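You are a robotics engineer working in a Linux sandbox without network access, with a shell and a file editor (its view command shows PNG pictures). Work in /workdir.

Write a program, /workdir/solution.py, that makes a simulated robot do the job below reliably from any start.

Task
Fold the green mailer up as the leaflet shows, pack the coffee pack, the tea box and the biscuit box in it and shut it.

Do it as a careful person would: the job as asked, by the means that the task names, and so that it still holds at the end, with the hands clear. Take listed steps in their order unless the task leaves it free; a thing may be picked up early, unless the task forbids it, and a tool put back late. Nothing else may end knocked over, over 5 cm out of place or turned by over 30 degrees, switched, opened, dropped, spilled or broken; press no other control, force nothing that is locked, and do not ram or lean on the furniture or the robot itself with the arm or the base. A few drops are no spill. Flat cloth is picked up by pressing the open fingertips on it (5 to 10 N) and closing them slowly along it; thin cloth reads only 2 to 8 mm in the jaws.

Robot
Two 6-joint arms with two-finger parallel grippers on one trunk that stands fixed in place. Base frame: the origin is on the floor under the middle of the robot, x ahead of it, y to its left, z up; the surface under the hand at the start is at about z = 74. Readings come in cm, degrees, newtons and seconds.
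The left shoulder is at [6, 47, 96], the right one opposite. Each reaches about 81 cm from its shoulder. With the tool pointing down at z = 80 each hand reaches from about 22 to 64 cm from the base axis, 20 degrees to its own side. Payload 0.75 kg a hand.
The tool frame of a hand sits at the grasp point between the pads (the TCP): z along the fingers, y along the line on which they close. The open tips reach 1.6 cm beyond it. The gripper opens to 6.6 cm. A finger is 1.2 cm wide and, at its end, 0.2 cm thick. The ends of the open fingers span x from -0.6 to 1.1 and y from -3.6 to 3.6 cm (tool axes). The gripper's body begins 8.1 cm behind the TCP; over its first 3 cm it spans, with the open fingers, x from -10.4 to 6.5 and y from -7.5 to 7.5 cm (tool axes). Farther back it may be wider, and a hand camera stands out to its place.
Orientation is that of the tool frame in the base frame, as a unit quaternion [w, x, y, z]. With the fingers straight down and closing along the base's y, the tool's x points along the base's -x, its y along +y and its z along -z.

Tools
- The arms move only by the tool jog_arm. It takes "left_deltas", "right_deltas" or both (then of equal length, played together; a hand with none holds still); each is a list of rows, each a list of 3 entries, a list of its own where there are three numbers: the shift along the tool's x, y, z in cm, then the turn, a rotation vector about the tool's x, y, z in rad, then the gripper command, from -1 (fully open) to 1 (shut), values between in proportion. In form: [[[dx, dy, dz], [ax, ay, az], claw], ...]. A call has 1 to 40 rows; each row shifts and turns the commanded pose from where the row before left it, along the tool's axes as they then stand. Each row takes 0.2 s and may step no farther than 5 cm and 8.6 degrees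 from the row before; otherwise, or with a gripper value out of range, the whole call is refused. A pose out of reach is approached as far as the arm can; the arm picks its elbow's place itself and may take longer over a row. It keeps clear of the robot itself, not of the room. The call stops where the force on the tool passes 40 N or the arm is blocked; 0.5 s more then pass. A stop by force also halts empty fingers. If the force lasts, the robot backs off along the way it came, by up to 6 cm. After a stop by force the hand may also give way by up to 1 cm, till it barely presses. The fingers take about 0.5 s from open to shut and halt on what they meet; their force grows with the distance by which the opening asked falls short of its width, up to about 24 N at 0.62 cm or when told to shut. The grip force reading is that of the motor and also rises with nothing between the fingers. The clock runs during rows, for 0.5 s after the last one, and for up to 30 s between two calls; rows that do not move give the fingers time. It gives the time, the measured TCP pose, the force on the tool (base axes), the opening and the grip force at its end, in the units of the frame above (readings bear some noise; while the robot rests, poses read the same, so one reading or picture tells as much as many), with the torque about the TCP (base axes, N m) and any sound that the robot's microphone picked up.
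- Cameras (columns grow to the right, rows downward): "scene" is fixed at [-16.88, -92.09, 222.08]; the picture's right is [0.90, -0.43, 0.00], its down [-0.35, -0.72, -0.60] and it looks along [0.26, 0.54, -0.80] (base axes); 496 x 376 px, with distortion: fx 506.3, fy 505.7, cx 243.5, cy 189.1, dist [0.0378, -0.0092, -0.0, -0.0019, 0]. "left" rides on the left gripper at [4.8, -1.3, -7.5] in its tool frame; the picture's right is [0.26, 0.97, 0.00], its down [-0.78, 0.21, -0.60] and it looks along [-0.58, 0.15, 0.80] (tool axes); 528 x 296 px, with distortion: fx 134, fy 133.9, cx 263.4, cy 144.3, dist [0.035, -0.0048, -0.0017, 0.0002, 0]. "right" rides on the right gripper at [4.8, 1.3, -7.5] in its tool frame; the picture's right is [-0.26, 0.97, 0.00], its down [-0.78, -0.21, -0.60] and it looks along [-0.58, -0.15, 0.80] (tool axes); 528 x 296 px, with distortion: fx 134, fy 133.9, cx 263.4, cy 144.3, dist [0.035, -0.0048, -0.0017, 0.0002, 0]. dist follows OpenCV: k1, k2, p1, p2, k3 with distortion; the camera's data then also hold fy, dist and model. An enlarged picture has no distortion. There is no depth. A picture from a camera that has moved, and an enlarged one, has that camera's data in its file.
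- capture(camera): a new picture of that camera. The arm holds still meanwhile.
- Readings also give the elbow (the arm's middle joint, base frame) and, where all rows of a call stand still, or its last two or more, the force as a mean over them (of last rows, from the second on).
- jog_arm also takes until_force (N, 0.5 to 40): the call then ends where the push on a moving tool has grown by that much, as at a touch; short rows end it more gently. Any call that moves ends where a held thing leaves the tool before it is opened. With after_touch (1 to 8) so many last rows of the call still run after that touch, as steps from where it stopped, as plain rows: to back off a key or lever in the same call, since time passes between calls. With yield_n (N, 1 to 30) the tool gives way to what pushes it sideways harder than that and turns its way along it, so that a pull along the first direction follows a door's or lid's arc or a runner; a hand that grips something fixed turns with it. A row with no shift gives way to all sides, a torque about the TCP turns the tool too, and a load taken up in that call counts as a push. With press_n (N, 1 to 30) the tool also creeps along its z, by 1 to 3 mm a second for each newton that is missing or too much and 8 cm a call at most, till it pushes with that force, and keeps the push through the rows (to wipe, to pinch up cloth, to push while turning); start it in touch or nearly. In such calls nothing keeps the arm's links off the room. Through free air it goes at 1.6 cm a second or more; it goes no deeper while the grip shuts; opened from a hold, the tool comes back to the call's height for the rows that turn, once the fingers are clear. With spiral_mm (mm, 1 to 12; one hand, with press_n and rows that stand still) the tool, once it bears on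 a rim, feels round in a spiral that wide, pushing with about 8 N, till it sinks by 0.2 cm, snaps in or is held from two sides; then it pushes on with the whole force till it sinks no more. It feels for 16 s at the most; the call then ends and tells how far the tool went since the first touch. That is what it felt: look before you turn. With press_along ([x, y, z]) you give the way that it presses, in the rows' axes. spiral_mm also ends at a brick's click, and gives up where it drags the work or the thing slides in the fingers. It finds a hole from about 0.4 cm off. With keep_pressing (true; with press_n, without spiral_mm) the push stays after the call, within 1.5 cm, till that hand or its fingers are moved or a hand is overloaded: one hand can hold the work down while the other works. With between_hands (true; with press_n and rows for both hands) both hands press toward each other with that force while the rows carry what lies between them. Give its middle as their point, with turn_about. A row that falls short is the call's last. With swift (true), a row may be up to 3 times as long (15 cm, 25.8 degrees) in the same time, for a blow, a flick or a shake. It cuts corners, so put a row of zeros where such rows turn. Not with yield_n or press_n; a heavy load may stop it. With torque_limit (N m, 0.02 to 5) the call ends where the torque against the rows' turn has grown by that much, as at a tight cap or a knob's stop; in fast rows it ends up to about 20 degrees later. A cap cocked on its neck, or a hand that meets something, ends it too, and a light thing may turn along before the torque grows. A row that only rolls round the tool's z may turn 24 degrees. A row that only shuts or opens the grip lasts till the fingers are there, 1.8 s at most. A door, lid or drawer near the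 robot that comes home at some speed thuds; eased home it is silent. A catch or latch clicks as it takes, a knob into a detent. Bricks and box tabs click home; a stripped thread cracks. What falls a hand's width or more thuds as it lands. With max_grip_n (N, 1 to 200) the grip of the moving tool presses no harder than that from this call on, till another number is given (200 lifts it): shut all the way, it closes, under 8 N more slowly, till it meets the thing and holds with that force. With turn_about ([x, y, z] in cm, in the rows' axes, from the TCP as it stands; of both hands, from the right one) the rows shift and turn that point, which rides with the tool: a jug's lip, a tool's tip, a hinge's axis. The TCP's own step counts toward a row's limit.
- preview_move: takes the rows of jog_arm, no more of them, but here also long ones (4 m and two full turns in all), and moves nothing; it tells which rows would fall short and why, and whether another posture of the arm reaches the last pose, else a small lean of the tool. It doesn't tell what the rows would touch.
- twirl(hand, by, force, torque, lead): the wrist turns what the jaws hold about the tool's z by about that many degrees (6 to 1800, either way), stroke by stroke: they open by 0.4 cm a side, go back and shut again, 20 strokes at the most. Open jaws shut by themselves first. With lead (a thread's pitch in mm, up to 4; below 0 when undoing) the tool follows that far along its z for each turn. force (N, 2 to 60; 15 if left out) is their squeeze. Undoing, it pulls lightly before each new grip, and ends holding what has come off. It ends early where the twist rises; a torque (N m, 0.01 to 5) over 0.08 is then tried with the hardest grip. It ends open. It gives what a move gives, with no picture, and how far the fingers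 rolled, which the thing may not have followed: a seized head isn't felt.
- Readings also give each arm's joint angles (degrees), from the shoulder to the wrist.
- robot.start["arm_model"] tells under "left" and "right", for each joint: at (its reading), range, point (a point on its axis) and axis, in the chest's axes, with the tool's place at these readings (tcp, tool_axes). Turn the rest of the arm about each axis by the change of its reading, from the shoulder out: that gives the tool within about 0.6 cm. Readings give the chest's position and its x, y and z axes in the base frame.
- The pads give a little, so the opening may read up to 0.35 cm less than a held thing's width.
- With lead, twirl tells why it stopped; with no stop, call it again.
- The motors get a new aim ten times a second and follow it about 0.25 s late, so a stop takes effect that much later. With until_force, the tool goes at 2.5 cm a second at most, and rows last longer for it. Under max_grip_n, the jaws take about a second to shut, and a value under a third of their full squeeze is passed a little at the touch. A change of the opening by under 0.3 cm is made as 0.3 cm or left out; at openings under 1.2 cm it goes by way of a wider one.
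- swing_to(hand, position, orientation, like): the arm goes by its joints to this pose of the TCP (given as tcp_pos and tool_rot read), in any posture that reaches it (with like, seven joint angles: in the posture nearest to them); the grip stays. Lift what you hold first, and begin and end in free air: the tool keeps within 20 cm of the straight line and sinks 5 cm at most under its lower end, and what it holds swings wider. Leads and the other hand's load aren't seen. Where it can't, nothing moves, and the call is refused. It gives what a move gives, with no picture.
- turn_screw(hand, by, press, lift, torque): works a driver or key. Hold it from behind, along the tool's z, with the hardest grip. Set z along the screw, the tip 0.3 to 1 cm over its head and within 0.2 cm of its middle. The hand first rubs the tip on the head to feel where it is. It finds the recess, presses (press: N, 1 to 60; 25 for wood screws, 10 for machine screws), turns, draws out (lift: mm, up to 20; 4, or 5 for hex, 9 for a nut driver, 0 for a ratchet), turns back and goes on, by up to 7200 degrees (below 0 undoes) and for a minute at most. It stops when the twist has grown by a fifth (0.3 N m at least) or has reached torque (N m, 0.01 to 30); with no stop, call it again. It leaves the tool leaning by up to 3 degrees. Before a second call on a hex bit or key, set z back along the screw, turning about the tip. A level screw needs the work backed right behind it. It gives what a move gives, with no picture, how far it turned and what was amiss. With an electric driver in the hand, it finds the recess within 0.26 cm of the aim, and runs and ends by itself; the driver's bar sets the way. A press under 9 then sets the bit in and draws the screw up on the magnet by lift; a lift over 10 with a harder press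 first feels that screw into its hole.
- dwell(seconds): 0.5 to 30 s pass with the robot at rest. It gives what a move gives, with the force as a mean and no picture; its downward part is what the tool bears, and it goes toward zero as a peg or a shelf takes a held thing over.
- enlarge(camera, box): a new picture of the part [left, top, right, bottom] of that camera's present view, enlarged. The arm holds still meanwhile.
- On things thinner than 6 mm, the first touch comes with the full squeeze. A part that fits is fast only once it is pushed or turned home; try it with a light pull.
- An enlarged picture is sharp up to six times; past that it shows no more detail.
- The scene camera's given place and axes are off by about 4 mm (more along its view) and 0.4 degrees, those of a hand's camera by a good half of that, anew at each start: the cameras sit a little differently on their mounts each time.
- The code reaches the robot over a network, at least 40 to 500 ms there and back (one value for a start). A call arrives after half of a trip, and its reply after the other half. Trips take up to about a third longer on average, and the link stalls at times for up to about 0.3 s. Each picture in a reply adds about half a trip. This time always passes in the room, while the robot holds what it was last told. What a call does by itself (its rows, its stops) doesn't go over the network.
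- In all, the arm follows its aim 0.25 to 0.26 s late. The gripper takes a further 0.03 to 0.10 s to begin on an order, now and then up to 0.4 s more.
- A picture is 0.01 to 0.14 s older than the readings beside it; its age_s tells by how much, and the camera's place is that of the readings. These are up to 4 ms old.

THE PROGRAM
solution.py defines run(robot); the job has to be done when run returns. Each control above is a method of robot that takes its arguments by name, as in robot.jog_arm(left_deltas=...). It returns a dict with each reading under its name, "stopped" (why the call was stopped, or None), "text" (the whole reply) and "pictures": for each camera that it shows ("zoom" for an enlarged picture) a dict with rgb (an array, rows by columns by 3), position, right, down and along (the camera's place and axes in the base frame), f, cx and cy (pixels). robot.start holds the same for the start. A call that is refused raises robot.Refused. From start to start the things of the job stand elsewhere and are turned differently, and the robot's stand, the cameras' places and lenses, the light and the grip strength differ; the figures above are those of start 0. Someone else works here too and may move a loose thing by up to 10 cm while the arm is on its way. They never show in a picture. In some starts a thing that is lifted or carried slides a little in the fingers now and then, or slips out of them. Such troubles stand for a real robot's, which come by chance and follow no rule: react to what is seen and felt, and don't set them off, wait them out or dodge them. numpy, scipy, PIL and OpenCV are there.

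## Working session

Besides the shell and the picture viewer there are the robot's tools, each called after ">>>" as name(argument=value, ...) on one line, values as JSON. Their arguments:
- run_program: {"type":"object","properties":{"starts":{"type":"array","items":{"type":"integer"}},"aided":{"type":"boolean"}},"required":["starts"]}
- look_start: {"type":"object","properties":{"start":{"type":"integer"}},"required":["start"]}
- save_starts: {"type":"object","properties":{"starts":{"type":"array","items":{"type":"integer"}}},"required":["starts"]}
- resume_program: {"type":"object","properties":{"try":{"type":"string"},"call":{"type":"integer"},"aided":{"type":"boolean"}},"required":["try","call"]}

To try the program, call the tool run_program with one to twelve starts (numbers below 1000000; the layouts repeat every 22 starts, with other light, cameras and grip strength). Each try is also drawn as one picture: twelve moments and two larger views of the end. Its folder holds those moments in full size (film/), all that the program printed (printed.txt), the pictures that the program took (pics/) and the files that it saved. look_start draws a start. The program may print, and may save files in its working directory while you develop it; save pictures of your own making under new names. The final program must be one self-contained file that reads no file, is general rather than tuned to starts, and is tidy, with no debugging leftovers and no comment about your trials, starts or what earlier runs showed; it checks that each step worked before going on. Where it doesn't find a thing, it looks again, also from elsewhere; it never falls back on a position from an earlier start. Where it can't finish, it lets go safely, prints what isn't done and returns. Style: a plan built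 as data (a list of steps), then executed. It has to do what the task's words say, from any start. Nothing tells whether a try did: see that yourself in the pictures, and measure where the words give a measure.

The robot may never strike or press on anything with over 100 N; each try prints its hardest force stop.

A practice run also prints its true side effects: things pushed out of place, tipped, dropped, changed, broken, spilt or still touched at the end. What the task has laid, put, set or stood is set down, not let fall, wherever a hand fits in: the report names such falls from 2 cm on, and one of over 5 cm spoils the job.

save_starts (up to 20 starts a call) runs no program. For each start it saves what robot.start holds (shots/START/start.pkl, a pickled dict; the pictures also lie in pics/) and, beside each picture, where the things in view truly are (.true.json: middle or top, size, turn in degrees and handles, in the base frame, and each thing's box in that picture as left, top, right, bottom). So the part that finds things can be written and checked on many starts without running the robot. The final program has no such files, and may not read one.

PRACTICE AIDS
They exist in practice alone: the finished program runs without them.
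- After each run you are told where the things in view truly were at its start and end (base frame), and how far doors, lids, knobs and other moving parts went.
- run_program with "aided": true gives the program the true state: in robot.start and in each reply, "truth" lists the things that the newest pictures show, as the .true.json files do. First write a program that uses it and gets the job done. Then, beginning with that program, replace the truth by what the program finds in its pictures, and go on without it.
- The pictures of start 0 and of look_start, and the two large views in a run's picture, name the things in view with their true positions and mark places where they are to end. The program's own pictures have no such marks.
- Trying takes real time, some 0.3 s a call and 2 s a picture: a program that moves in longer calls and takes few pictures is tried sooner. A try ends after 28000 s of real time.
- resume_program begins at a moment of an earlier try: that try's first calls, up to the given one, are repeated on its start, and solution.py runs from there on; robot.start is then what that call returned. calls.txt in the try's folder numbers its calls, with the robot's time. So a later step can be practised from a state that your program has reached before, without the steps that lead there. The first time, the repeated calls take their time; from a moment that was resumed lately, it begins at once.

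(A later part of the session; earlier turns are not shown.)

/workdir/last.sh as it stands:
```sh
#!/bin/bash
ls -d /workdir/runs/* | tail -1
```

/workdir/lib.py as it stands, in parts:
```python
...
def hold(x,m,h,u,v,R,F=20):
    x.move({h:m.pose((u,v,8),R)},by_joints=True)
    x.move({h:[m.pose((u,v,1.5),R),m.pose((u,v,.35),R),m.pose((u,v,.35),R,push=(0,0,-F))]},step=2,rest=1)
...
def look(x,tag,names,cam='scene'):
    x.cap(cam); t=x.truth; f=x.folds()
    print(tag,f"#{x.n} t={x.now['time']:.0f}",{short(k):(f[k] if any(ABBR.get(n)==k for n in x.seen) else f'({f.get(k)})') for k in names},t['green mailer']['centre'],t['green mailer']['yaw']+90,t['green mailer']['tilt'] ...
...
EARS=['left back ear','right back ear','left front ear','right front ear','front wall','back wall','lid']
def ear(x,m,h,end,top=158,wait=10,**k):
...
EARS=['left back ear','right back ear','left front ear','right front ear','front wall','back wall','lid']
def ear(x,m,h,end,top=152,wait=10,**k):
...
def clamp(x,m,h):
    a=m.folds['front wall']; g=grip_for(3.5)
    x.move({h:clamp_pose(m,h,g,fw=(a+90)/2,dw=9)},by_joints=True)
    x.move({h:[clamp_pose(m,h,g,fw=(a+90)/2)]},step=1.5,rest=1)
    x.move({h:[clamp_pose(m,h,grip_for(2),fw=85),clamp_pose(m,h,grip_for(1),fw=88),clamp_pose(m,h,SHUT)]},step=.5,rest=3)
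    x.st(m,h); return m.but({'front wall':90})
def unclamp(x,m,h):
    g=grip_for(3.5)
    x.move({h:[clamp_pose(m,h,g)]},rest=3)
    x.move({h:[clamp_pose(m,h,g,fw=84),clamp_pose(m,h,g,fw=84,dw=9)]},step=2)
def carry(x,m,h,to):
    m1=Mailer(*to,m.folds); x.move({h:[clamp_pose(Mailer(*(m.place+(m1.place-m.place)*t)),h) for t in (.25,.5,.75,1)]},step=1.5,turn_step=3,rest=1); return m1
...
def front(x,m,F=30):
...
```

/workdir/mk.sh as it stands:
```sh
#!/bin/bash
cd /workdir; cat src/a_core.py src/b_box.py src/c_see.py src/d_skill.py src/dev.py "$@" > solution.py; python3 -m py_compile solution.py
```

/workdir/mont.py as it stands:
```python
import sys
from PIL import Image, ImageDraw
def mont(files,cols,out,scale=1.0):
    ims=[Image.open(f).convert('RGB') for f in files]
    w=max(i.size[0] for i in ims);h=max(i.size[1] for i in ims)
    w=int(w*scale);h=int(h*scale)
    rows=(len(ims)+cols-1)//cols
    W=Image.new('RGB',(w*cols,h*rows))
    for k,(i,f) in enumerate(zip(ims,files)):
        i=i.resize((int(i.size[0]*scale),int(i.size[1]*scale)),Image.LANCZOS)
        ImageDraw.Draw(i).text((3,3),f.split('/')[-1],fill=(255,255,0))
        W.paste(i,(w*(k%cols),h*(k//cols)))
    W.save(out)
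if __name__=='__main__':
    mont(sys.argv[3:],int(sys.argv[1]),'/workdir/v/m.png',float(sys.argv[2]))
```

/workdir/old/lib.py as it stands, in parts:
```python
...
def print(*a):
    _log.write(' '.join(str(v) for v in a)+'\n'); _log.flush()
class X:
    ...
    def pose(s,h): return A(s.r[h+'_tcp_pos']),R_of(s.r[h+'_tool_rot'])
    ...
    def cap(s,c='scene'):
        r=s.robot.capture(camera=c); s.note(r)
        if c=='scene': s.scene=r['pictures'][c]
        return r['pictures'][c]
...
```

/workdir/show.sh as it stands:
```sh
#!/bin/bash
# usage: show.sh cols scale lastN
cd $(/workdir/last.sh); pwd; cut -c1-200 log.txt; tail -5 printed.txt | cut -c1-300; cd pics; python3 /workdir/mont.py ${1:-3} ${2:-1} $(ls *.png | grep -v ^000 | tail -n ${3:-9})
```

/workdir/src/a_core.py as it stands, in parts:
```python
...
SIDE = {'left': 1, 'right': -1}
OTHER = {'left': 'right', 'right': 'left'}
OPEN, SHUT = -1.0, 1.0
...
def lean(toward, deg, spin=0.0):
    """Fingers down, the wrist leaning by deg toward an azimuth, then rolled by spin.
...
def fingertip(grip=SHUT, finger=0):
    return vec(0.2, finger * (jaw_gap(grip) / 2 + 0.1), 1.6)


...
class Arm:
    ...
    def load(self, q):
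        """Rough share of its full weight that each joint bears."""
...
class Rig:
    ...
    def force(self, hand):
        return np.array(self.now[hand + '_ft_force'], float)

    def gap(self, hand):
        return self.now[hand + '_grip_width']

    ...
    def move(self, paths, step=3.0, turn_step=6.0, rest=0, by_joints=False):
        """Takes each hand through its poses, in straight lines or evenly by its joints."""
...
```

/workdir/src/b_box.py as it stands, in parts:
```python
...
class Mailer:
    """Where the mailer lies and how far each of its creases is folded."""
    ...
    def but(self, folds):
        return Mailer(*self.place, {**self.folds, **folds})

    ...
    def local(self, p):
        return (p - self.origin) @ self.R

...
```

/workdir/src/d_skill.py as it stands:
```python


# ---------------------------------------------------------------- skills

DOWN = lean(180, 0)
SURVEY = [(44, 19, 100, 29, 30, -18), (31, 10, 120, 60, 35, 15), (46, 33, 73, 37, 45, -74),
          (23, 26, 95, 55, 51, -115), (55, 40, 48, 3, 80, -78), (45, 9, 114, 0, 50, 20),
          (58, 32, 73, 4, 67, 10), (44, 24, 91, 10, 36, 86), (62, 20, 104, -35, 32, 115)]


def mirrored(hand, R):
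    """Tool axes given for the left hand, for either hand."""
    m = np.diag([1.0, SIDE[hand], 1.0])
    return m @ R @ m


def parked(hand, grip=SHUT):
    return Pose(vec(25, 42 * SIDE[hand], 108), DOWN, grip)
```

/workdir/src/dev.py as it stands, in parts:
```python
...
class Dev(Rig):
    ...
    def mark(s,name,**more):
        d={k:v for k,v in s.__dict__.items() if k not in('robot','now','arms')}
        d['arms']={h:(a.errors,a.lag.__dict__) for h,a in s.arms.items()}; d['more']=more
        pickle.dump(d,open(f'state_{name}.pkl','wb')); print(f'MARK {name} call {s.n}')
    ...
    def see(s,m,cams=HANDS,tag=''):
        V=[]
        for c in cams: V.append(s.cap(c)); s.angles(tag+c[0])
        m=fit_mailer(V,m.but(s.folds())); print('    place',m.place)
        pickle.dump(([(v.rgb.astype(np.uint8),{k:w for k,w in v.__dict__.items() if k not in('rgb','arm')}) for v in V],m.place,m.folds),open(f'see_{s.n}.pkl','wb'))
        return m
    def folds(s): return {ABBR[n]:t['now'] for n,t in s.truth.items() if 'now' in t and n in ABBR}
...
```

```bash
cd /workdir && cat src/c_see.py; cat env.py viz.py plan.py
```

```text
# ---------------------------------------------------------------- pictures

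class View:
    """A picture with the place and axes (right, down, along) of its camera."""

    def __init__(self, picture, arm=None, q=None):
        self.rgb = np.asarray(picture['rgb'], np.float32)
        self.focus = vec(picture['f'], picture.get('fy', picture['f']))
        self.centre = vec(picture['cx'], picture['cy'])
        self.dist = np.zeros(5) if picture.get('dist') is None else np.array(picture['dist'], float)
        self.given = (np.array(picture['position'], float),
                      np.column_stack([picture[k] for k in ('right', 'down', 'along')]).astype(float))
        self.arm, self.q = arm, q
        self.camera = self.given
        if arm:
            p, R = arm.read_pose(q)
            self.mount = R.T @ (self.given[0] - p), R.T @ self.given[1]
            self.camera = self.on_hand(arm.errors)

    def on_hand(self, errors):
        """The camera's true place and axes, for given errors of the arm that bears it."""
        p, R = self.arm.true_pose(self.q, errors)
        return p + R @ (self.mount[0] + errors[14:17]), R @ turn_by(errors[11:14]) @ self.mount[1]

    def nudged(self, by):
        return self.camera[0] + by[:3], turn_by(by[3:]) @ self.camera[1]

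    def project(self, points, camera=None):
        origin, axes = camera or self.camera
        d = (points - origin) @ axes
        depth = np.maximum(d[..., 2], 1e-3)
        x, y = d[..., 0] / depth, d[..., 1] / depth
        k1, k2, p1, p2, k3 = self.dist
        r2 = np.minimum(x * x + y * y, 6.0)
        s = 1 + r2 * (k1 + r2 * (k2 + r2 * k3))
        bent = np.stack([x * s + 2 * p1 * x * y + p2 * (r2 + 2 * x * x),
                         y * s + p1 * (r2 + 2 * y * y) + 2 * p2 * x * y], -1)
        return bent * self.focus + self.centre

    def colours(self, pixels):
        """Colours at pixel positions; black outside the picture."""
        at = [pixels[..., 1], pixels[..., 0]]
        return np.stack([map_coordinates(self.rgb[..., c], at, order=1) for c in range(3)], -1)


def is_green(rgb):
    return rgb[..., 1] - np.maximum(rgb[..., 0], rgb[..., 2]) > 0.11 * (rgb[..., 1] + 12)


def panel_edges(spacing=0.5):
    """Points along the panels' outlines: panel number, place and outward direction in the blank."""
    samples = []
    for i, panel in enumerate(PANELS.values()):
        middle = panel.outline.mean(0)
        for a, b in zip(panel.outline, np.roll(panel.outline, -1, 0)):
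            out = unit([b[1] - a[1], a[0] - b[0]])
            out *= np.sign(out @ (a - middle))
            count = max(1, int(np.linalg.norm(b - a) / spacing))
            samples += [(i, *(a + (b - a) * t), *out) for t in (np.arange(count) + 0.5) / count]
    samples = np.array(samples)
    flat = np.zeros((len(samples), 1))
    return samples[:, 0].astype(int), np.hstack([samples[:, 1:3], flat]), np.hstack([samples[:, 3:], flat])


EDGE_PANEL, EDGE_AT, EDGE_OUT = panel_edges()
HULLS = [ConvexHull(panel.outline).equations for panel in PANELS.values()]
Match = namedtuple('Match', 'panel at pixel normal')


def placed(frames, panel, at):
    """Points of the flat blank, carried along by their panels."""
    turns, shifts = map(np.array, zip(*frames.values()))
    return np.einsum('nij,nj->ni', turns[panel], at) + shifts[panel]


def first_hit(frames, origin, rays):
    """Along each ray, the number of the first panel that it meets (-1: none) and how far it is."""
    which, far = np.full(len(rays), -1), np.full(len(rays), np.inf)
    for i, ((R, t), hull) in enumerate(zip(frames.values(), HULLS)):
        o, d = (origin - t) @ R, rays @ R
        s = (CARD / 2 - o[2]) / np.where(np.abs(d[:, 2]) < 1e-9, 1e-9, d[:, 2])
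        meets = ((o[:2] + s[:, None] * d[:, :2]) @ hull[:, :2].T + hull[:, 2]).max(1) < 0.1
        meets &= (s > 0) & (s < far)
        which[meets], far[meets] = i, s[meets]
    return which, far


def silhouette(view, mailer, camera):
    """The edge points that stand out against the room: panel, place, pixel and outward normal."""
    frames, origin = mailer.frames(), camera[0]
    middle = EDGE_AT + Z * CARD / 2
    points = placed(frames, EDGE_PANEL, middle)
    out, along, up = (placed(frames, EDGE_PANEL, middle + d) - points for d in (EDGE_OUT, np.cross(EDGE_OUT, Z), Z))
    rays = points - origin
    far = np.linalg.norm(rays, axis=1, keepdims=True)
    beside = np.cross(along, rays)
    beside *= np.sign((beside * out).sum(1, keepdims=True)) / np.linalg.norm(beside, axis=1, keepdims=True)
    free = rays @ camera[1][:, 2] > 0.4 * far[:, 0]
    for gap in (0.25, 0.25 + 2.5 * far / view.focus[0]):
        free &= first_hit(frames, origin, rays + beside * gap)[0] < 0
    face = np.sign((beside * up).sum(1, keepdims=True)) * CARD / 2
    points, at = (points + face * up)[free], (middle + face * Z)[free]
    pixel = view.project(points, camera)
    run = view.project(points + 0.05 * along[free], camera) - pixel
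    normal = run[:, ::-1] * (1, -1) / (np.linalg.norm(run, axis=1, keepdims=True) + 1e-9)
    normal *= np.sign(((view.project(points + 0.05 * beside[free], camera) - pixel) * normal).sum(1, keepdims=True))
    return Match(EDGE_PANEL[free], at, pixel, normal)


def match_edges(view, mailer, reach, camera=None):
    """Finds where the green ends within so many pixels of the mailer's silhouette."""
    guess = silhouette(view, mailer, camera or view.camera)
    steps = np.arange(-reach - 3, reach + 3.01, 0.5)
    colours = view.colours(guess.pixel[:, None] + steps[None, :, None] * guess.normal[:, None])
    found, offsets = [], []
    for i, (g, c) in enumerate(zip(is_green(colours), colours)):
        ends = [k for k in np.flatnonzero(g[:-1] & ~g[1:]) if 6 <= k < len(g) - 7
                and g[k - 5:k].all() and not g[k + 2:k + 7].any() and c[k + 6].sum() > 1.25 * c[k - 5].sum()]
        if ends:
            k = min(ends, key=lambda k: abs(steps[k]))
            rise = c[k + 6] - c[k - 5]
            share = np.clip((c[k - 5:k + 7] - c[k - 5]) @ rise / (rise @ rise), 0, 1)
            found.append(i)
            offsets.append(steps[k + 6] - 0.5 * (share.sum() - 0.5))
    panel, at, pixel, normal = (a[np.array(found, int)] for a in guess)
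    return Match(panel, at, pixel + normal * np.reshape(offsets, (-1, 1)), normal)


def misfit(view, frames, match, camera=None):
    return ((view.project(placed(frames, match.panel, match.at), camera) - match.pixel) * match.normal).sum(1)


def tamed(errors, scale):
    """Errors with the weight of the large ones cut down."""
    return np.sign(errors) * scale * np.sqrt(np.log1p((errors / scale) ** 2))


def find_blank(views):
    """Searches the table for the flat blank; gives it with the share of it that shows green."""
    cell = 0.5
    xs, ys = np.arange(-20, 100, cell), np.arange(-65, 65, cell)
    grid = np.stack(np.meshgrid(xs, ys, [TABLE + CARD], indexing='ij'), -1)[:, :, 0]
    evidence = np.zeros(grid.shape[:2], np.float32)
    for view in views:
        rgb = view.colours(view.project(grid))
        evidence += np.where(is_green(rgb), 1.0, np.where(rgb.sum(-1) > 330, -1.0, 0.0))
    evidence, best = np.clip(evidence, -1, 1), (-np.inf, None)
    for yaw in range(-180, 180, 3):
        shape = np.zeros((129, 129), np.float32)
        for panel in PANELS.values():
            cells = panel.outline @ turn(Z, yaw)[:2, :2].T / cell + 64
            cv2.fillPoly(shape, [np.round(cells[:, ::-1]).astype(np.int32)], 1.0)
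        area = shape.sum()
        shape -= 0.6 * (cv2.dilate(shape, np.ones((9, 9))) - shape)
        score = cv2.matchTemplate(evidence, shape, cv2.TM_CCORR) / area
        i, j = np.unravel_index(score.argmax(), score.shape)
        if score[i, j] > best[0]:
            best = score[i, j], Mailer(xs[i + 64], ys[j + 64], yaw)
    return best[1], best[0]


def calibrate(arms, views, mailer):
    """Fits both arms' errors and the blank's place to pictures of the flat blank."""
    def unpack(x):
        return Mailer(*x[:3]), {h: x[3 + 17 * i:20 + 17 * i] for i, h in enumerate(HANDS)}

    def residuals(x):
        m, errors = unpack(x)
        frames = m.frames()
        edges = [misfit(v, frames, match, v.on_hand(errors[v.arm.name])) for v, match in zip(views, matches)]
        return np.concatenate([tamed(0.5 * np.concatenate(edges), scale), (x[:3] - mailer.place) / 3] + [errors[h] / Arm.SPREAD for h in HANDS])

    x = np.concatenate([mailer.place] + [arms[h].errors for h in HANDS])
    for reach, scale in ((18, 3.0), (12, 1.5), (6, 0.7), (3, 0.4), (2, 0.3)):
        m, errors = unpack(x)
        matches = [match_edges(v, m, reach, v.on_hand(errors[v.arm.name])) for v in views]
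        x = least_squares(residuals, x, method='lm', max_nfev=8 * len(x), xtol=1e-4, ftol=1e-4).x
    m, errors = unpack(x)
    for h in HANDS:
        arms[h].errors = errors[h]
    for v in views:
        v.camera = v.on_hand(v.arm.errors)
    return m, [misfit(v, m.frames(), match) for v, match in zip(views, matches)]


def fit_mailer(views, mailer, loose=None, spread=(1.0, 1.0, 3.0), reaches=(12, 7, 4, 2)):
    """Fits the mailer's place, and the folds named in loose (name: spread), to pictures."""
    loose = loose or {}
    start = np.r_[mailer.place, [mailer.folds[n] for n in loose]]
    spread = np.r_[spread, list(loose.values())]

    def unpack(x):
        return Mailer(*x[:3], {**mailer.folds, **dict(zip(loose, x[3:]))})

    def residuals(x):
        frames = unpack(x).frames()
        edges = np.concatenate([misfit(v, frames, match) for v, match in zip(views, matches)])
        return np.r_[tamed(0.5 * edges, reach / 6), (x - start) / spread]

    x = start
    for reach in reaches:
        matches = [match_edges(v, unpack(x), reach) for v in views]
        x = least_squares(residuals, x, method='lm', xtol=1e-4, ftol=1e-4).x
    return unpack(x)
import sys
exec(''.join(open('/workdir/src/'+f).read() for f in ('a_core.py','b_box.py','c_see.py','d_skill.py','dev.py')).replace("_log=open('log.txt','w')","_log=sys.stdout"))
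from PIL import Image
exec(open('/workdir/env.py').read())
A=lambda *a: np.array(a,float)
ARMS={h:Arm(h) for h in HANDS}
from scipy.spatial import ConvexHull,cKDTree
from PIL import Image
import itertools
def boxpts(x,y,z): return np.array(list(itertools.product(x,y,z)),float)
def hand_parts(h,g):
    w=3.3*(1-g)/2; P={}
    for s in (1,-1):
        f=np.vstack([boxpts((-0.4,0.8),(w,w+0.2),(1.6,)),boxpts((-2.3,1.6),(w+0.1,w+2.55),(-3.5,)),boxpts((-2.9,2.6),(w+0.1,w+2.6),(-5,)),boxpts((-2,2),(w+.1,w+2.3),(-8.1,))])
        f[:,1]*=s; P['fing+' if s>0 else 'fing-']=f
    P['rail']=np.vstack([boxpts((-1.8,1.8),(-7.5,7.5),(-8.1,-10.3)),boxpts((-3.6,3.3),(-3,3),(-8.6,-10.3))])
    c=-1.3*SIDE[h]
    P['cam']=boxpts((3,6.5),(c-1.2,c+1.2),(-7.3,-9.7))
    P['body']=boxpts((-3.6,2.2),(-2.5,2.5),(-10.3,-13.5))
    P['d405']=np.vstack([boxpts((-10.4,),(-2.2,2.2),(-8.4,)),boxpts((-11.4,),(-2.2,2.2),(-10.6,)),boxpts((-6.5,),(-2.2,2.2),(-10.3,-13)),boxpts((-3.6,),(-1.5,1.5),(-11.5,-13.2))])
    P['wrist']=boxpts((-2.6,2.6),(-2.6,2.6),(-13.5,-22))
    return P
def surf(pts,d=0.4):
    H=ConvexHull(pts); o=[]
    for t in H.simplices:
        a,b,c=pts[t]; n=int(max(np.linalg.norm(a-b),np.linalg.norm(a-c),np.linalg.norm(b-c))/d)+1
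        i,j=np.meshgrid(range(n+1),range(n+1)); m=i+j<=n
        o.append(a+np.outer(i[m]/n,b-a)+np.outer(j[m]/n,c-a))
    o=np.vstack(o); _,k=np.unique(np.round(o/(d*0.6)),axis=0,return_index=True); return o[k]
_c={}
def hand_cloud(h,p,R,g):
    key=(h,round(g,2))
    if key not in _c: _c[key]={n:surf(v,0.25 if n.startswith('f') else 0.45) for n,v in hand_parts(h,g).items()}
    C={n:p+v@R.T for n,v in _c[key].items()}
    k=ARMS[h].joints_for(p,R)
    if k is not None:
        E,W=ARMS[h].links(k)[:2]; d=unit(W-E); y=unit(np.cross(d,Z)); F=np.column_stack([np.cross(y,d),y,d])
        if 'fa' not in _c: _c['fa']=surf(np.vstack([boxpts((-3,3),(-3.2,3.2),(-11,2)),boxpts((-1.8,1.8),(-1.8,1.8),(-30,))]),0.8)
        C['forearm']=W+_c['fa']@F.T
    return C,k
_pp={}
def panel_cloud(B,ang):
    T=B.but(ang).frames(); C={}
    for n,(par,piv,ax,poly) in PANELS.items():
        if n not in _pp:
            po=np.array(poly,np.float32); lo=po.min(0); hi=po.max(0)
            g=[(u,v,0.15) for u in np.linspace(lo[0],hi[0],int((hi[0]-lo[0])/.25)+2) for v in np.linspace(lo[1],hi[1],int((hi[1]-lo[1])/.25)+2) if cv2.pointPolygonTest(po,(float(u),float(v)),True)>-0.02]
            _pp[n]=np.array(g)
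        R,t=T[n]; C[n]=_pp[n]@R.T+t
    return C
def check(B,ang,left=None,right=None,lim=1.5,tag='',out=True):
    PC=panel_cloud(B,ang); trees={n:cKDTree(v) for n,v in PC.items()}
    H={}; msg=[]
    for h,t in (('left',left),('right',right)):
        if t is None: continue
        C,k=hand_cloud(h,*t[:3]); H[h]=C
        msg.append(f"{h[0]}:q={k.round(0) if k is not None else 'UNREACH'}")
        for n,c in C.items():
            if c[:,2].min()-74<lim and not n.startswith('f'): msg.append(f"{h[0]}.{n}-table {c[:,2].min()-74:.1f}")
            d=np.linalg.norm(np.maximum(0,np.stack([c[:,0]-17.2,c[:,2]-84.2],1)),axis=1).min()
            if d<lim: msg.append(f"{h[0]}.{n}-PLATE {d:.1f}")
            d=((62+ (c[:,2]-74)*0.68-c[:,0])*0.83).min()
            if d<lim+1: msg.append(f"{h[0]}.{n}-LEAFLET {d:.1f}")
            for m,tr in trees.items():
                d=tr.query(c,distance_upper_bound=lim+0.2)[0].min()-0.15
                if d<lim: msg.append(f"{h[0]}.{n}-{short(m)} {d:.1f}")
    if len(H)==2:
        best=(99,)
        for n,c in H['left'].items():
            tr=cKDTree(c)
            for m,e in H['right'].items():
                d=tr.query(e[::2],distance_upper_bound=12)[0].min()
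                if d<best[0]: best=(round(float(d),1),n,m)
        msg.append(f"HH {best}")
    if out: print(tag,'; '.join(msg))
    return PC,H
def draw(B,ang,left=None,right=None,views=((-90,0),(0,0),(180,90)),S=9,cen=None,size=(520,400),tag=''):
    PC,H=check(B,ang,left,right,out=False)
    pts=[];col=[]
    rs=np.random.RandomState(1)
    for n,c in PC.items(): pts.append(c); col.append(np.tile(A(40,140,70)+rs.uniform(-35,60,3),(len(c),1)))
    for h,C in H.items():
        for n,c in C.items(): pts.append(c); col.append(np.tile((A(200,70,70) if h=='right' else A(70,90,210))+rs.uniform(-45,45),(len(c),1)))
    pl=np.array([(17,y,z) for y in np.arange(-40,40,.5) for z in np.arange(79,84.1,.5)]); pts.append(pl); col.append(np.tile(A(90,90,90),(len(pl),1)))
    pts=np.vstack(pts);col=np.vstack(col).clip(0,255); ims=[]
    cen=B.point(0,0,9) if cen is None else cen
    for az,el in views:
        d=A(np.cos(np.radians(az))*np.cos(np.radians(el)),np.sin(np.radians(az))*np.cos(np.radians(el)),np.sin(np.radians(el)))
        r=A(-np.sin(np.radians(az)),np.cos(np.radians(az)),0); u=np.cross(d,r)
        q=pts-cen; x=(q@r*S+size[0]/2).astype(int); y=(size[1]/2-q@u*S).astype(int); z=q@d; o=np.argsort(z)
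        im=np.full((size[1],size[0],3),255,np.uint8); dep=np.full(im.shape[:2],-99.)
        for dx in range(3):
            for dy in range(3):
                xx=x[o]+dx-1;yy=y[o]+dy-1;m=(xx>=0)&(xx<size[0])&(yy>=0)&(yy<size[1])
                zz=z[o][m]; k=zz>dep[yy[m],xx[m]]
                im[yy[m][k],xx[m][k]]=col[o][m][k]; dep[yy[m][k],xx[m][k]]=zz[k]
        cv2.putText(im,f'{tag} az{az} el{el}',(3,12),0,0.4,(0,0,0)); ims.append(im)
    return np.hstack(ims)
def save(ims): Image.fromarray(np.vstack(ims)).save('/workdir/v/a.png')
exec(open('/workdir/viz.py').read()); exec(open('/workdir/lib.py').read())
_h={}
def cloud(h,g):
    k=(h,round(g,2))
    if k not in _h:
        P=hand_parts(h,g); pts=[];lab=[]
        for n,v in P.items():
            c=surf(v,0.6 if n.startswith('f') else 1.1); pts.append(c); lab+=[n]*len(c)
        _h[k]=np.vstack(pts),np.array(lab)
    return _h[k]
def pdist(frames,pts,names):
    o={}
    for (n,(R,t)),H in zip(frames.items(),HULLS):
        if n not in names: continue
        l=(pts-t)@R; e=np.maximum((l[:,:2]@H[:,:2].T+H[:,2]).max(1),0); o[n]=np.hypot(e,l[:,2]-.15)-.15
    return o
def clear(m,h,P,touch=(),other=None,tiprad=2.0,frames=None,near=None):
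    """min clearance; finger points within tiprad of the tip are ignored for the panels in touch"""
    q=ARMS[h].joints_for(P.p,P.R,near)
    if q is None: return -9,'reach',None
    c,lab=cloud(h,P.grip); pts=P.p+c@P.R.T; frames=frames or m.frames()
    fin=np.char.startswith(lab,'f'); tip=c[:,2]>1.6-tiprad
    best=(9,'')
    names=[n for n in PANELS if abs(frames[n][0][2,2])<0.9999]
    for n,d in pdist(frames,pts,names).items():
        if n in touch: d=np.where(fin,9,d)
        else: d=np.where(tip,d+1,d)
        i=d.argmin()
        if d[i]<best[0]: best=(d[i],lab[i]+'-'+short(n))
    for d,n in ((np.where(fin,9,pts[:,2]-74.3),'table'),(np.linalg.norm(np.maximum(0,np.stack([pts[:,0]-17.2,pts[:,2]-84.2],1)),axis=1)-2.5,'plate'),((62+(pts[:,2]-74)*.68-pts[:,0])*.83-1,'leaflet')):
        i=d.argmin()
        if d[i]<best[0]: best=(d[i],lab[i]+'-'+n)
    if other is not None:
        d=other.query(pts,distance_upper_bound=8)[0]-1.5; i=d.argmin()
        if d[i]<best[0]: best=(d[i],lab[i]+'-other')
    a=ARMS[h]; mg=np.minimum(q-a.LOW,a.HIGH-q).min()/5
    if mg<best[0]: best=(mg,'joint')
    if abs(q[4])/6<best[0]: best=(abs(q[4])/6,'singular')
    return best[0],best[1],q
def tree(h,P): c,_=cloud(h,P.grip); return cKDTree(P.p+c@P.R.T)
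def tilt(tu,tv,roll):
    """wrist displaced toward (tu,tv) degrees; roll = azimuth to which the block points when upright"""
    return turn_by([-tv,tu,0])@turn(Z,roll)@DOWN
def scan(keys,h,grip=SHUT,finger=0,rolls=range(-180,180,30),tus=range(-48,49,12),tvs=range(-48,49,12),cap=2.5,top=6,other=None):
    """keys: list of (m,tip,touch); best constant-roll paths"""
    T=[(a,b) for a in tus for b in tvs if np.hypot(a,b)<=58]; T=np.array(T,float); out=[]
    D=np.linalg.norm(T[:,None]-T[None],axis=2)
    FR=[k[0].frames() for k in keys]
    for roll in rolls:
        S=[[clear(m,h,m.pose(tip,tilt(a,b,roll),grip,finger),touch,other,frames=fr) for a,b in T] for (m,tip,touch),fr in zip(keys,FR)]
        C=np.array([[(cap-min(s[0],cap))**2*10 for s in r] for r in S])+0.002*np.linalg.norm(T,axis=1)
        acc=C[0]; back=[]
        for c in C[1:]:
            M=acc[None]+0.004*D**2; back.append(M.argmin(1)); acc=M.min(1)+c
        i=acc.argmin(); path=[i]
        for b in back[::-1]: path.append(b[path[-1]])
        path=path[::-1]
        out.append((acc.min(),roll,[(tuple(T[i].astype(int).tolist()),round(float(S[k][i][0]),1),S[k][i][1]) for k,i in enumerate(path)]))
    for o in sorted(out,key=lambda o:o[0])[:top]: print(f'{o[0]:.1f} roll',o[1],' '.join(f'{t}{c}{w if c<cap else ""}' for t,c,w in o[2]))
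def trace(h,items,other=None,tag=''):
    """items: (label,m,Pose,touch)"""
    q=None;o=[];Q=[]
    for l,m,P,touch in items:
        c,w,q1=clear(m,h,P,touch,other,near=q)
        o.append(f'{l}:{c:.1f}'+(w if c<2.5 else ''))
        if q1 is not None: q=q1; Q.append(q)
    Q=np.array(Q); print(tag,' '.join(o)); print('   q',Q.min(0).round(),Q.max(0).round(),'step',np.abs(np.diff(Q,axis=0)).max(0).round())
def scan2(keys,h,grip=SHUT,finger=0,rolls=range(-180,180,30),tus=range(-36,37,12),tvs=range(-54,19,9),cap=2.5,top=4,other=None):
    T=np.array([(a,b,r) for a in tus for b in tvs for r in rolls if np.hypot(a,b)<=60],float)
    S=[];Q=[];C=[]
    for m,tip,touch in keys:
        fr=m.frames(); s=[clear(m,h,m.pose(tip,tilt(*t),grip,finger),touch,other,frames=fr) for t in T]; S.append(s)
        Q.append(np.array([e[2] if e[2] is not None else np.full(6,999.) for e in s])); C.append(np.array([(cap-min(e[0],cap))**2*10 for e in s]))
    acc=C[0]; back=[]
    for k in range(1,len(keys)):
        D=((Q[k][:,None,3:]-Q[k-1][None,:,3:])**2).sum(2); M=acc[None]+0.002*D; back.append(M.argmin(1)); acc=M.min(1)+C[k]
    done=[]
    for i in acc.argsort():
        if T[i][2] in done: continue
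        done.append(T[i][2]); path=[i]
        for b in back[::-1]: path.append(b[path[-1]])
        print(f'{acc[i]:.1f}',' '.join(f'{tuple(T[j].astype(int).tolist())}{S[k][j][0]:.1f}{S[k][j][1] if S[k][j][0]<cap else ""}' for k,j in enumerate(path[::-1])))
        if len(done)>=top: break
from scipy.optimize import minimize
def refine(keys,h,K,grip=SHUT,finger=0,other=None,cap=2.5,smooth=0.002,rounds=3):
    """coordinate descent on (tu,tv,roll) per key; keys=[(list of m,tip,touch)]"""
    K=np.array(K,float); FR=[[m.frames() for m in k[0]] for k in keys]
    def one(i,t,near):
        ms,tip,touch=keys[i]; r=[clear(m,h,m.pose(tip,tilt(*t),grip,finger),touch,other,frames=f,near=near) for m,f in zip(ms,FR[i])]
        return min(r,key=lambda r:r[0])
    R=[];q=None
    for i in range(len(K)): R.append(one(i,K[i],q)); q=R[-1][2] if R[-1][2] is not None else q
    def cost(i,r):
        if r[2] is None: return 1e9
        return (cap-min(r[0],cap))**2*10+sum(smooth*((r[2]-R[j][2])[3:]**2).sum() for j in (i-1,i+1) if 0<=j<len(K) and R[j][2] is not None)
    for st in [12,12,6,6,6,3,3][:4+rounds]:
        for i in range(len(K)):
            for d in np.vstack([np.diag([1,1,2]),-np.diag([1,1,2])]):
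                t=K[i]+d*st; r=one(i,t,R[i][2])
                if cost(i,r)<cost(i,R[i]): K[i]=t; R[i]=r
    print(f'{sum(cost(i,r) for i,r in enumerate(R)):.0f}',' '.join(f'{tuple(k.astype(int).tolist())}{r[0]:.1f}{r[1] if r[0]<cap else ""}' for k,r in zip(K,R)))
    print('     q',[r[2][3:].round().astype(int).tolist() for r in R if r[2] is not None]); return K
```

View /workdir/start0/pics/000_scene.png

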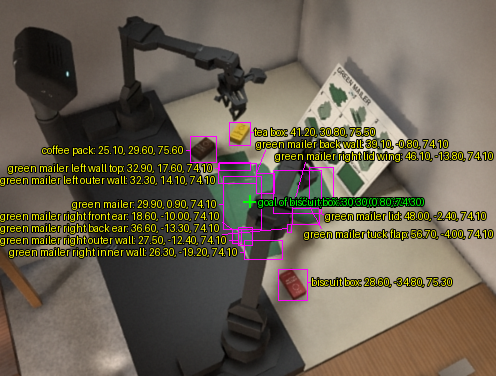

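```bash
cd /workdir && ls runs/034_start5/*.pkl | head -20; cat > e.py <<'E'
def main(x):
    m=Mailer(*x.load('/workdir/runs/034_start5/state_bw.pkl')['m']); m=m.but(x.folds())
    m=x.see(m)
    m=front(x,m); assert m.folds['front wall']>55
    x.mark('fw',m=m.place); look(x,'end',EARS)
    for h in ('right','left'):
        o=OTHER[h]; s=SIDE[h]
        x.move({h:parked(h)},by_joints=True)
        m=clamp(x,m,o); m=carry(x,m,o,(42,-2,-12*s))
        x.move({h:m.pose((-3,s*19,16),mirrored(h,lean(90,15,-90)))},by_joints=True)
        m=x.see(m,[h])
        ear(x,m,h,1,158); m=m.but(x.folds()); ear(x,m,h,-1,152); m=m.but(x.folds())
        if h=='right': unclamp(x,m,o); x.move({o:parked(o)},by_joints=True); look(x,'free',EARS,h); m=m.but(x.folds())
    x.mark('ears',m=m.place); look(x,'end',EARS)
E
./mk.sh lib.py e.py
```

```text
runs/034_start5/rec.pkl
runs/034_start5/see_104.pkl
runs/034_start5/see_128.pkl
runs/034_start5/see_55.pkl
runs/034_start5/see_65.pkl
runs/034_start5/see_98.pkl
runs/034_start5/state_bw.pkl
runs/034_start5/state_fork134.pkl
runs/034_start5/state_fw.pkl
```

>>> resume_program(try="034_start5", call=104, aided=true)

```text
start 5: the program ran to its end; ended at 268 s after 20 calls; force stops 0; side effects: none; picture: runs/036_start5/film.png
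truly, at the start (base frame, cm): green mailer middle [28.8, 5.4, 74.1], turned -80.0 degrees; coffee pack middle [33.4, 35.1, 75.6], turned -163.0 degrees; green mailer inside top [29.2, 5.5, 74.3], turned -80.0 degrees; tea box middle [45.6, 30.5, 75.5], turned -164.0 degrees; biscuit box middle [27.5, -37.1, 75.3], turned -123.0 degrees; green mailer right outer wall middle [31.1, -7.9, 74.1], turned to 0.0 degrees (shut 90.0, open 0.0); green mailer right back ear middle [40.0, -5.6, 74.1], turned to 0.0 degrees (shut 90.0, open 0.0); green mailer right wall top middle [31.7, -11.3, 74.1], turned to 0.0 degrees (shut 90.0, open 0.0); green mailer right inner wall middle [32.3, -14.7, 74.1], turned to 0.0 degrees (shut 90.0, open 0.0); green mailer right front ear middle [22.0, -8.7, 74.1], turned to -0.0 degrees (shut 90.0, open 0.0); green mailer back wall middle [38.0, 7.0, 74.1], turned to -0.0 degrees (shut 90.0, open 0.0); green mailer right lid wing middle [49.1, -2.8, 74.1], turned to 0.0 degrees (shut 90.0, open 0.0); green mailer front wall middle [19.7, 3.9, 74.1], turned to 0.0 degrees (shut 90.0, open 0.0); green mailer left back ear middle [35.7, 19.5, 74.1], turned to 0.0 degrees (shut 90.0, open 0.0); green mailer lid middle [47.0, 8.5, 74.1], turned to -0.0 degrees (shut 90.0, open 0.0); green mailer left inner wall middle [25.4, 25.5, 74.1], turned to 0.0 degrees (shut 90.0, open 0.0)
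truly, at the end (base frame, cm): green mailer middle [42.9, -2.3, 74.2], turned -87.0 degrees; coffee pack middle [33.4, 35.1, 75.6], turned -163.0 degrees; green mailer inside top [43.3, -2.2, 74.3], turned -87.0 degrees; tea box middle [45.6, 30.5, 75.5], turned -164.0 degrees; biscuit box middle [27.5, -37.1, 75.3], turned -123.0 degrees; green mailer left lid wing middle [49.6, 9.7, 86.5], turned to 0.2 degrees (shut 90.0, open 0.0); green mailer left back ear middle [50.5, 10.3, 77.0], turned to -39.7 degrees (shut 90.0, open 0.0); green mailer left outer wall middle [42.2, 11.2, 74.1], turned to -0.0 degrees (shut 90.0, open 0.0); green mailer left wall top middle [42.0, 14.7, 74.2], turned to 0.7 degrees (shut 90.0, open 0.0); green mailer left inner wall middle [41.8, 18.1, 74.2], turned to 0.3 degrees (shut 90.0, open 0.0); green mailer lid middle [50.2, -1.9, 86.4], turned to 0.9 degrees (shut 90.0, open 0.0); green mailer front wall middle [33.7, -2.8, 74.2], turned to -0.0 degrees (shut 90.0, open 0.0); green mailer left front ear middle [33.1, 10.0, 74.2], turned to 0.2 degrees (shut 90.0, open 0.0); green mailer tuck flap middle [50.9, -1.8, 95.1], turned to -0.5 degrees (shut 90.0, open 0.0); green mailer back wall middle [49.4, -1.9, 77.3], turned to 84.4 degrees (shut 90.0, open 0.0); green mailer right lid wing middle [50.0, -13.3, 86.6], turned to 19.8 degrees (shut 90.0, open 0.0)
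truly, parts that move: green mailer right outer wall turns from 90 (shut) to 0 (open) degrees: 0 at the start, 0 to 0.1 on the way, 0 at the end; green mailer right back ear turns from 90 (shut) to 0 (open) degrees: 0 at the start, -71.9 to 0 on the way, -39.7 at the end; green mailer right wall top turns from 90 (shut) to 0 (open) degrees: 0 at the start, 0 to 0.7 on the way, 0.7 at the end; green mailer right inner wall turns from 90 (shut) to 0 (open) degrees: 0 at the start, 0 to 0 on the way, 0 at the end; green mailer right front ear turns from 90 (shut) to 0 (open) degrees: -0 at the start, -0 to 0.1 on the way, 0.1 at the end; green mailer back wall turns from 90 (shut) to 0 (open) degrees: -0 at the start, -0 to 160.3 on the way, 84.4 at the end; green mailer right lid wing turns from 90 (shut) to 0 (open) degrees: 0 at the start, 0 to 25.3 on the way, 19.8 at the end; green mailer front wall turns from 90 (shut) to 0 (open) degrees: 0 at the start, 0 to 0.2 on the way, -0 at the end
```

```bash
cd /workdir && ./show.sh 3 1 9
```

```text
/workdir/runs/036_start5
    l  M=[42.5, -2.3] 2
    r  M=[42.5, -2.3] 2
    place [42.8  -2.67  1.42]
 #110 r tip=[-13.32   5.76  -0.13] goal=[-13.35   6.     0.05] F=[1. 5. 5.] w=3.31
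 #111 r tip=[-12.18   5.53  -0.14] goal=[-12.55   6.     0.05] F=[-12. -11.   2.] w=3.42
 #112 r tip=[-9.52  4.79  3.73] goal=[-11.05   6.     4.26] F=[-1. -2. -4.] w=3.31
bite #113 t=246 {'FW': -0.0, 'LFE': 0.2, 'RFE': 0.1, 'BW': 84.4} [43.0, -2.3, 74.1] 3.0 0
90 #115 t=249 {'FW': -0.0, 'LFE': 0.2, 'RFE': 0.1, 'BW': 84.4} [43.0, -2.3, 74.1] 3.0 0
134 #117 t=252 {'FW': -0.0, 'LFE': 0.2, 'RFE': '(0.1)', 'BW': 84.4} [43.0, -2.3, 74.1] 3.0 0
 #117 r tip=[-2.81  2.69  3.95] goal=[-2.82  2.8   3.89] F=[ -7. -10.   2.] w=3.31
held #119 t=263 {'FW': -0.0, 'LFE': 0.2, 'RFE': '(0.1)', 'BW': 84.4} [43.0, -2.3, 74.1] 3.0 0
back #121 t=265 {'FW': -0.0, 'LFE': 0.2, 'RFE': '(0.1)', 'BW': 84.4} [43.0, -2.3, 74.1] 3.0 0
    l  M=[42.9, -2.3] 3 BW=84 RW=20
    r  M=[42.9, -2.3] 3
    place [43.25 -2.67  3.09]
Traceback (most recent call last):
  File "solution.py", line 693, in run
    try: main(Dev(robot))
         ~~~~^^^^^^^^^^^^
  File "solution.py", line 875, in main
    m=front(x,m); assert m.folds['front wall']>55
                         ^^^^^^^^^^^^^^^^^^^^^^^^
AssertionError
```

View /workdir/v/m.png

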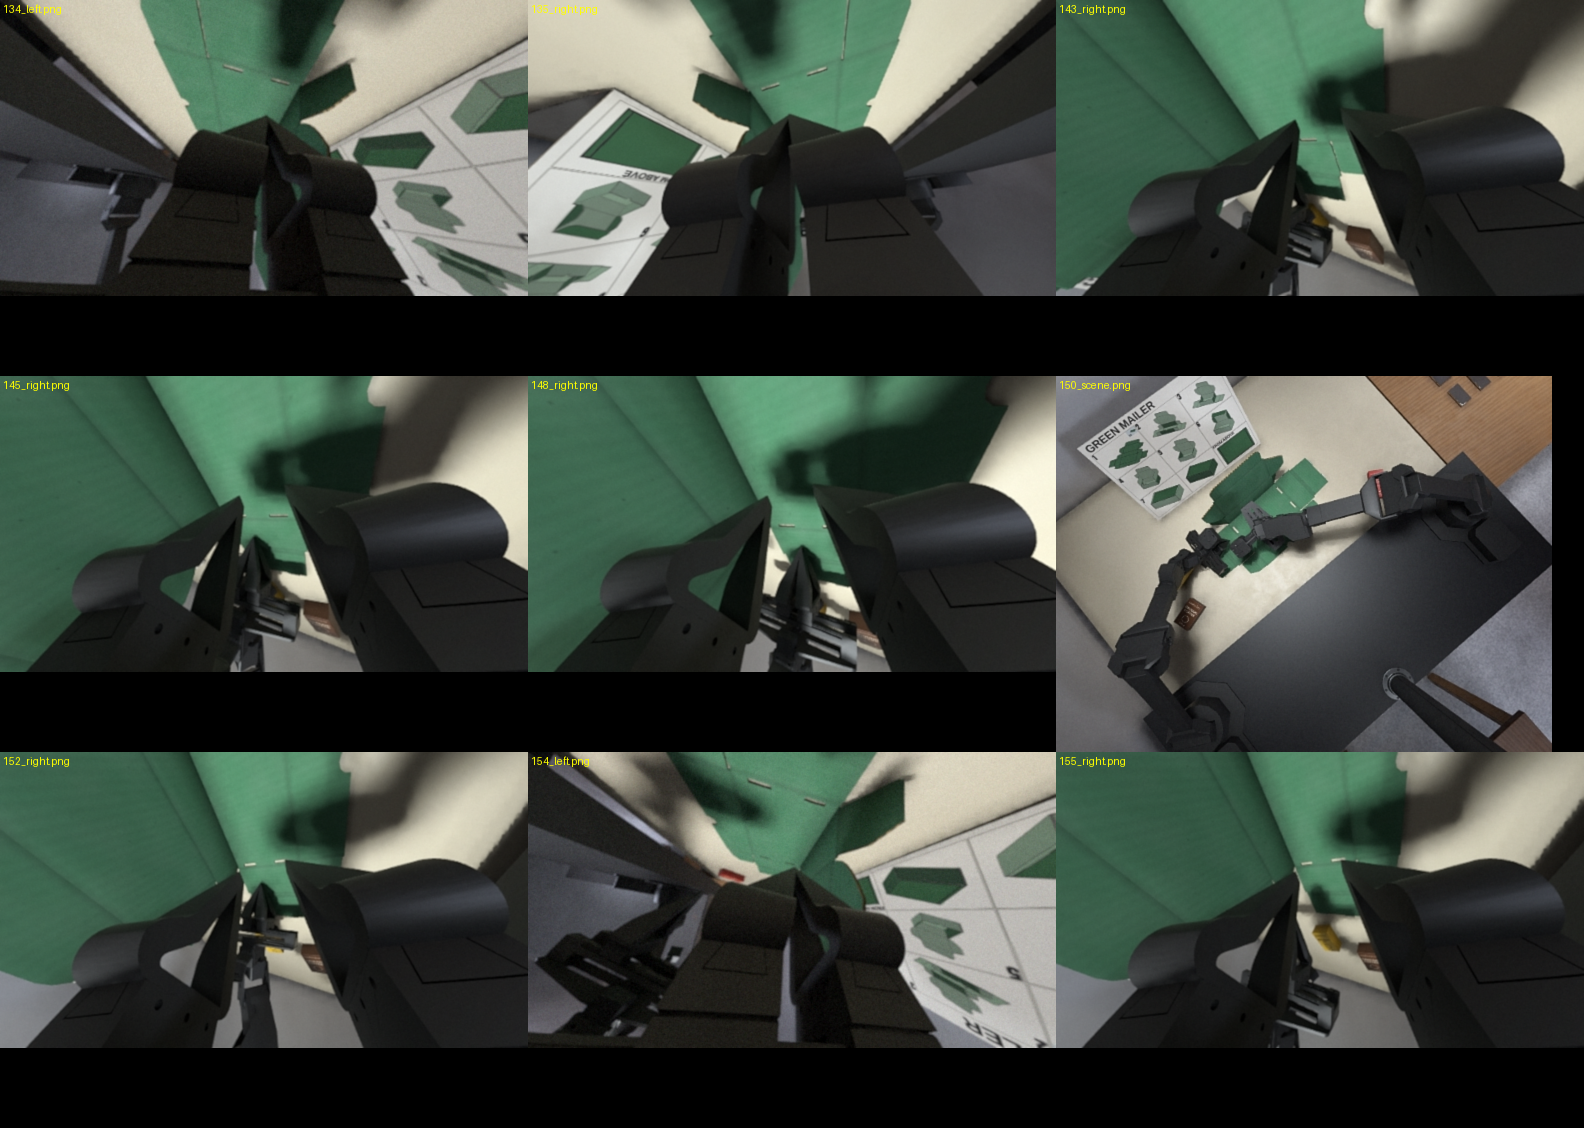

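```bash
cd /workdir && cat > e.py <<'E'
def main(x):
    m=Mailer(*x.load('/workdir/runs/034_start5/state_bw.pkl')['m']); m=m.but(x.folds())
    m=x.see(m)
    hold(x,m,'left',1.5,13,lean(90,45),F=26); h='right'
    def fw(tag):
        x.cap(h); a=x.pose(h); t=x.truth['green mailer']
        print(f"  {tag} tip={m.local(a.p+a.R@fingertip(a.grip,1))} F={(x.force(h)@m.R).round(0)} w={x.gap(h)} FW={x.folds()['front wall']} M={t['centre'][:2]} {t['yaw']+90}")
    for ln,g,N,slow in ((22,0,10,1),(10,OPEN,6,1),(22,OPEN,6,0),(10,OPEN,6,0),(35,OPEN,6,0),(22,0,6,0)):
        print('TRY',ln,g,N,slow)
        R=lean(180,ln,-90)
        P=lambda u,w,n=0,up=0: m.pose((u,6,w),R,g,1,(n,0,up))
        x.move({h:P(-13.4,4)},by_joints=True); x.move({h:P(-13.4,4)},rest=2)
        mm=x.see(m,[h]); m=mm
        x.move({h:[P(-13.4,1),P(-13.4,.05),P(-13.4,.05,0,-6)]},step=1.5,rest=2); fw('down6')
        x.move({h:[P(-13.4,.05,0,-2)]},step=1.5,rest=2); fw('down2')
        x.move({h:[P(-12.55,.05,0,-2),P(-12.55,.05,N,-2)]},step=.3,rest=2); fw('push')
        for w in ((.05,.25,.45,.65,.9) if slow else (.9,)):
            x.move({h:[P(-12.55,w,N,1*(w>.1))]},step=.4,rest=1); fw(f'lift{w}')
        x.move({h:[P(-12.55,.9),P(-13.6,.9),P(-13.6,2.5)]},step=1,rest=1); fw('off')
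        x.move({h:[P(-11.5,2.5),P(-11.5,.3),P(-11.5,.3,0,-5),P(-11.5,2.5)]},step=1,rest=1); fw('flat')
E
./mk.sh lib.py e.py
```

```text
(no output)
```

>>> resume_program(try="034_start5", call=104, aided=true)

```text
start 5: the program ran to its end; ended at 340 s after 110 calls; force stops 0; side effects: welcome left side is still touched; picture: runs/037_start5/film.png
truly, at the start (base frame, cm): green mailer middle [28.8, 5.4, 74.1], turned -80.0 degrees; coffee pack middle [33.4, 35.1, 75.6], turned -163.0 degrees; green mailer inside top [29.2, 5.5, 74.3], turned -80.0 degrees; tea box middle [45.6, 30.5, 75.5], turned -164.0 degrees; biscuit box middle [27.5, -37.1, 75.3], turned -123.0 degrees; green mailer right outer wall middle [31.1, -7.9, 74.1], turned to 0.0 degrees (shut 90.0, open 0.0); green mailer right back ear middle [40.0, -5.6, 74.1], turned to 0.0 degrees (shut 90.0, open 0.0); green mailer right wall top middle [31.7, -11.3, 74.1], turned to 0.0 degrees (shut 90.0, open 0.0); green mailer right inner wall middle [32.3, -14.7, 74.1], turned to 0.0 degrees (shut 90.0, open 0.0); green mailer right front ear middle [22.0, -8.7, 74.1], turned to -0.0 degrees (shut 90.0, open 0.0); green mailer back wall middle [38.0, 7.0, 74.1], turned to -0.0 degrees (shut 90.0, open 0.0); green mailer right lid wing middle [49.1, -2.8, 74.1], turned to 0.0 degrees (shut 90.0, open 0.0); green mailer front wall middle [19.7, 3.9, 74.1], turned to 0.0 degrees (shut 90.0, open 0.0); green mailer left back ear middle [35.7, 19.5, 74.1], turned to 0.0 degrees (shut 90.0, open 0.0); green mailer lid middle [47.0, 8.5, 74.1], turned to -0.0 degrees (shut 90.0, open 0.0); green mailer left inner wall middle [25.4, 25.5, 74.1], turned to 0.0 degrees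 (shut 90.0, open 0.0)
truly, at the end (base frame, cm): green mailer middle [42.9, -2.2, 74.1], turned -87.0 degrees; coffee pack middle [33.4, 35.1, 75.6], turned -163.0 degrees; green mailer inside top [43.3, -2.2, 74.3], turned -87.0 degrees; tea box middle [45.6, 30.5, 75.5], turned -164.0 degrees; biscuit box middle [27.5, -37.1, 75.3], turned -123.0 degrees; green mailer left outer wall middle [42.2, 11.3, 74.1], turned to -0.1 degrees (shut 90.0, open 0.0); green mailer left wall top middle [42.0, 14.8, 74.1], turned to 0.9 degrees (shut 90.0, open 0.0); green mailer left inner wall middle [41.8, 18.2, 74.2], turned to 0.2 degrees (shut 90.0, open 0.0); green mailer left back ear middle [50.3, 10.4, 77.1], turned to -39.7 degrees (shut 90.0, open 0.0); green mailer front wall middle [33.6, -2.7, 74.2], turned to -0.0 degrees (shut 90.0, open 0.0); green mailer left front ear middle [33.0, 10.0, 74.2], turned to 0.3 degrees (shut 90.0, open 0.0); green mailer left lid wing middle [48.8, 9.7, 86.5], turned to 0.2 degrees (shut 90.0, open 0.0); green mailer back wall middle [49.2, -1.8, 77.3], turned to 87.5 degrees (shut 90.0, open 0.0); green mailer lid middle [49.5, -1.8, 86.4], turned to 0.8 degrees (shut 90.0, open 0.0); green mailer right front ear middle [34.4, -15.4, 74.2], turned to 0.2 degrees (shut 90.0, open 0.0); green mailer right outer wall middle [43.6, -15.7, 74.2], turned to 0.0 degrees (shut 90.0, open 0.0)
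truly, parts that move: green mailer right outer wall turns from 90 (shut) to 0 (open) degrees: 0 at the start, 0 to 0.2 on the way, 0 at the end; green mailer right back ear turns from 90 (shut) to 0 (open) degrees: 0 at the start, -39.7 to 0 on the way, -39.7 at the end; green mailer right wall top turns from 90 (shut) to 0 (open) degrees: 0 at the start, 0 to 0.7 on the way, 0.7 at the end; green mailer right inner wall turns from 90 (shut) to 0 (open) degrees: 0 at the start, 0 to 0 on the way, 0 at the end; green mailer right front ear turns from 90 (shut) to 0 (open) degrees: -0 at the start, -0 to 0.2 on the way, 0.2 at the end; green mailer back wall turns from 90 (shut) to 0 (open) degrees: -0 at the start, -0 to 87.5 on the way, 87.5 at the end; green mailer right lid wing turns from 90 (shut) to 0 (open) degrees: 0 at the start, 0 to 59.4 on the way, 59.4 at the end; green mailer front wall turns from 90 (shut) to 0 (open) degrees: 0 at the start, 0 to 6 on the way, -0 at the end
```

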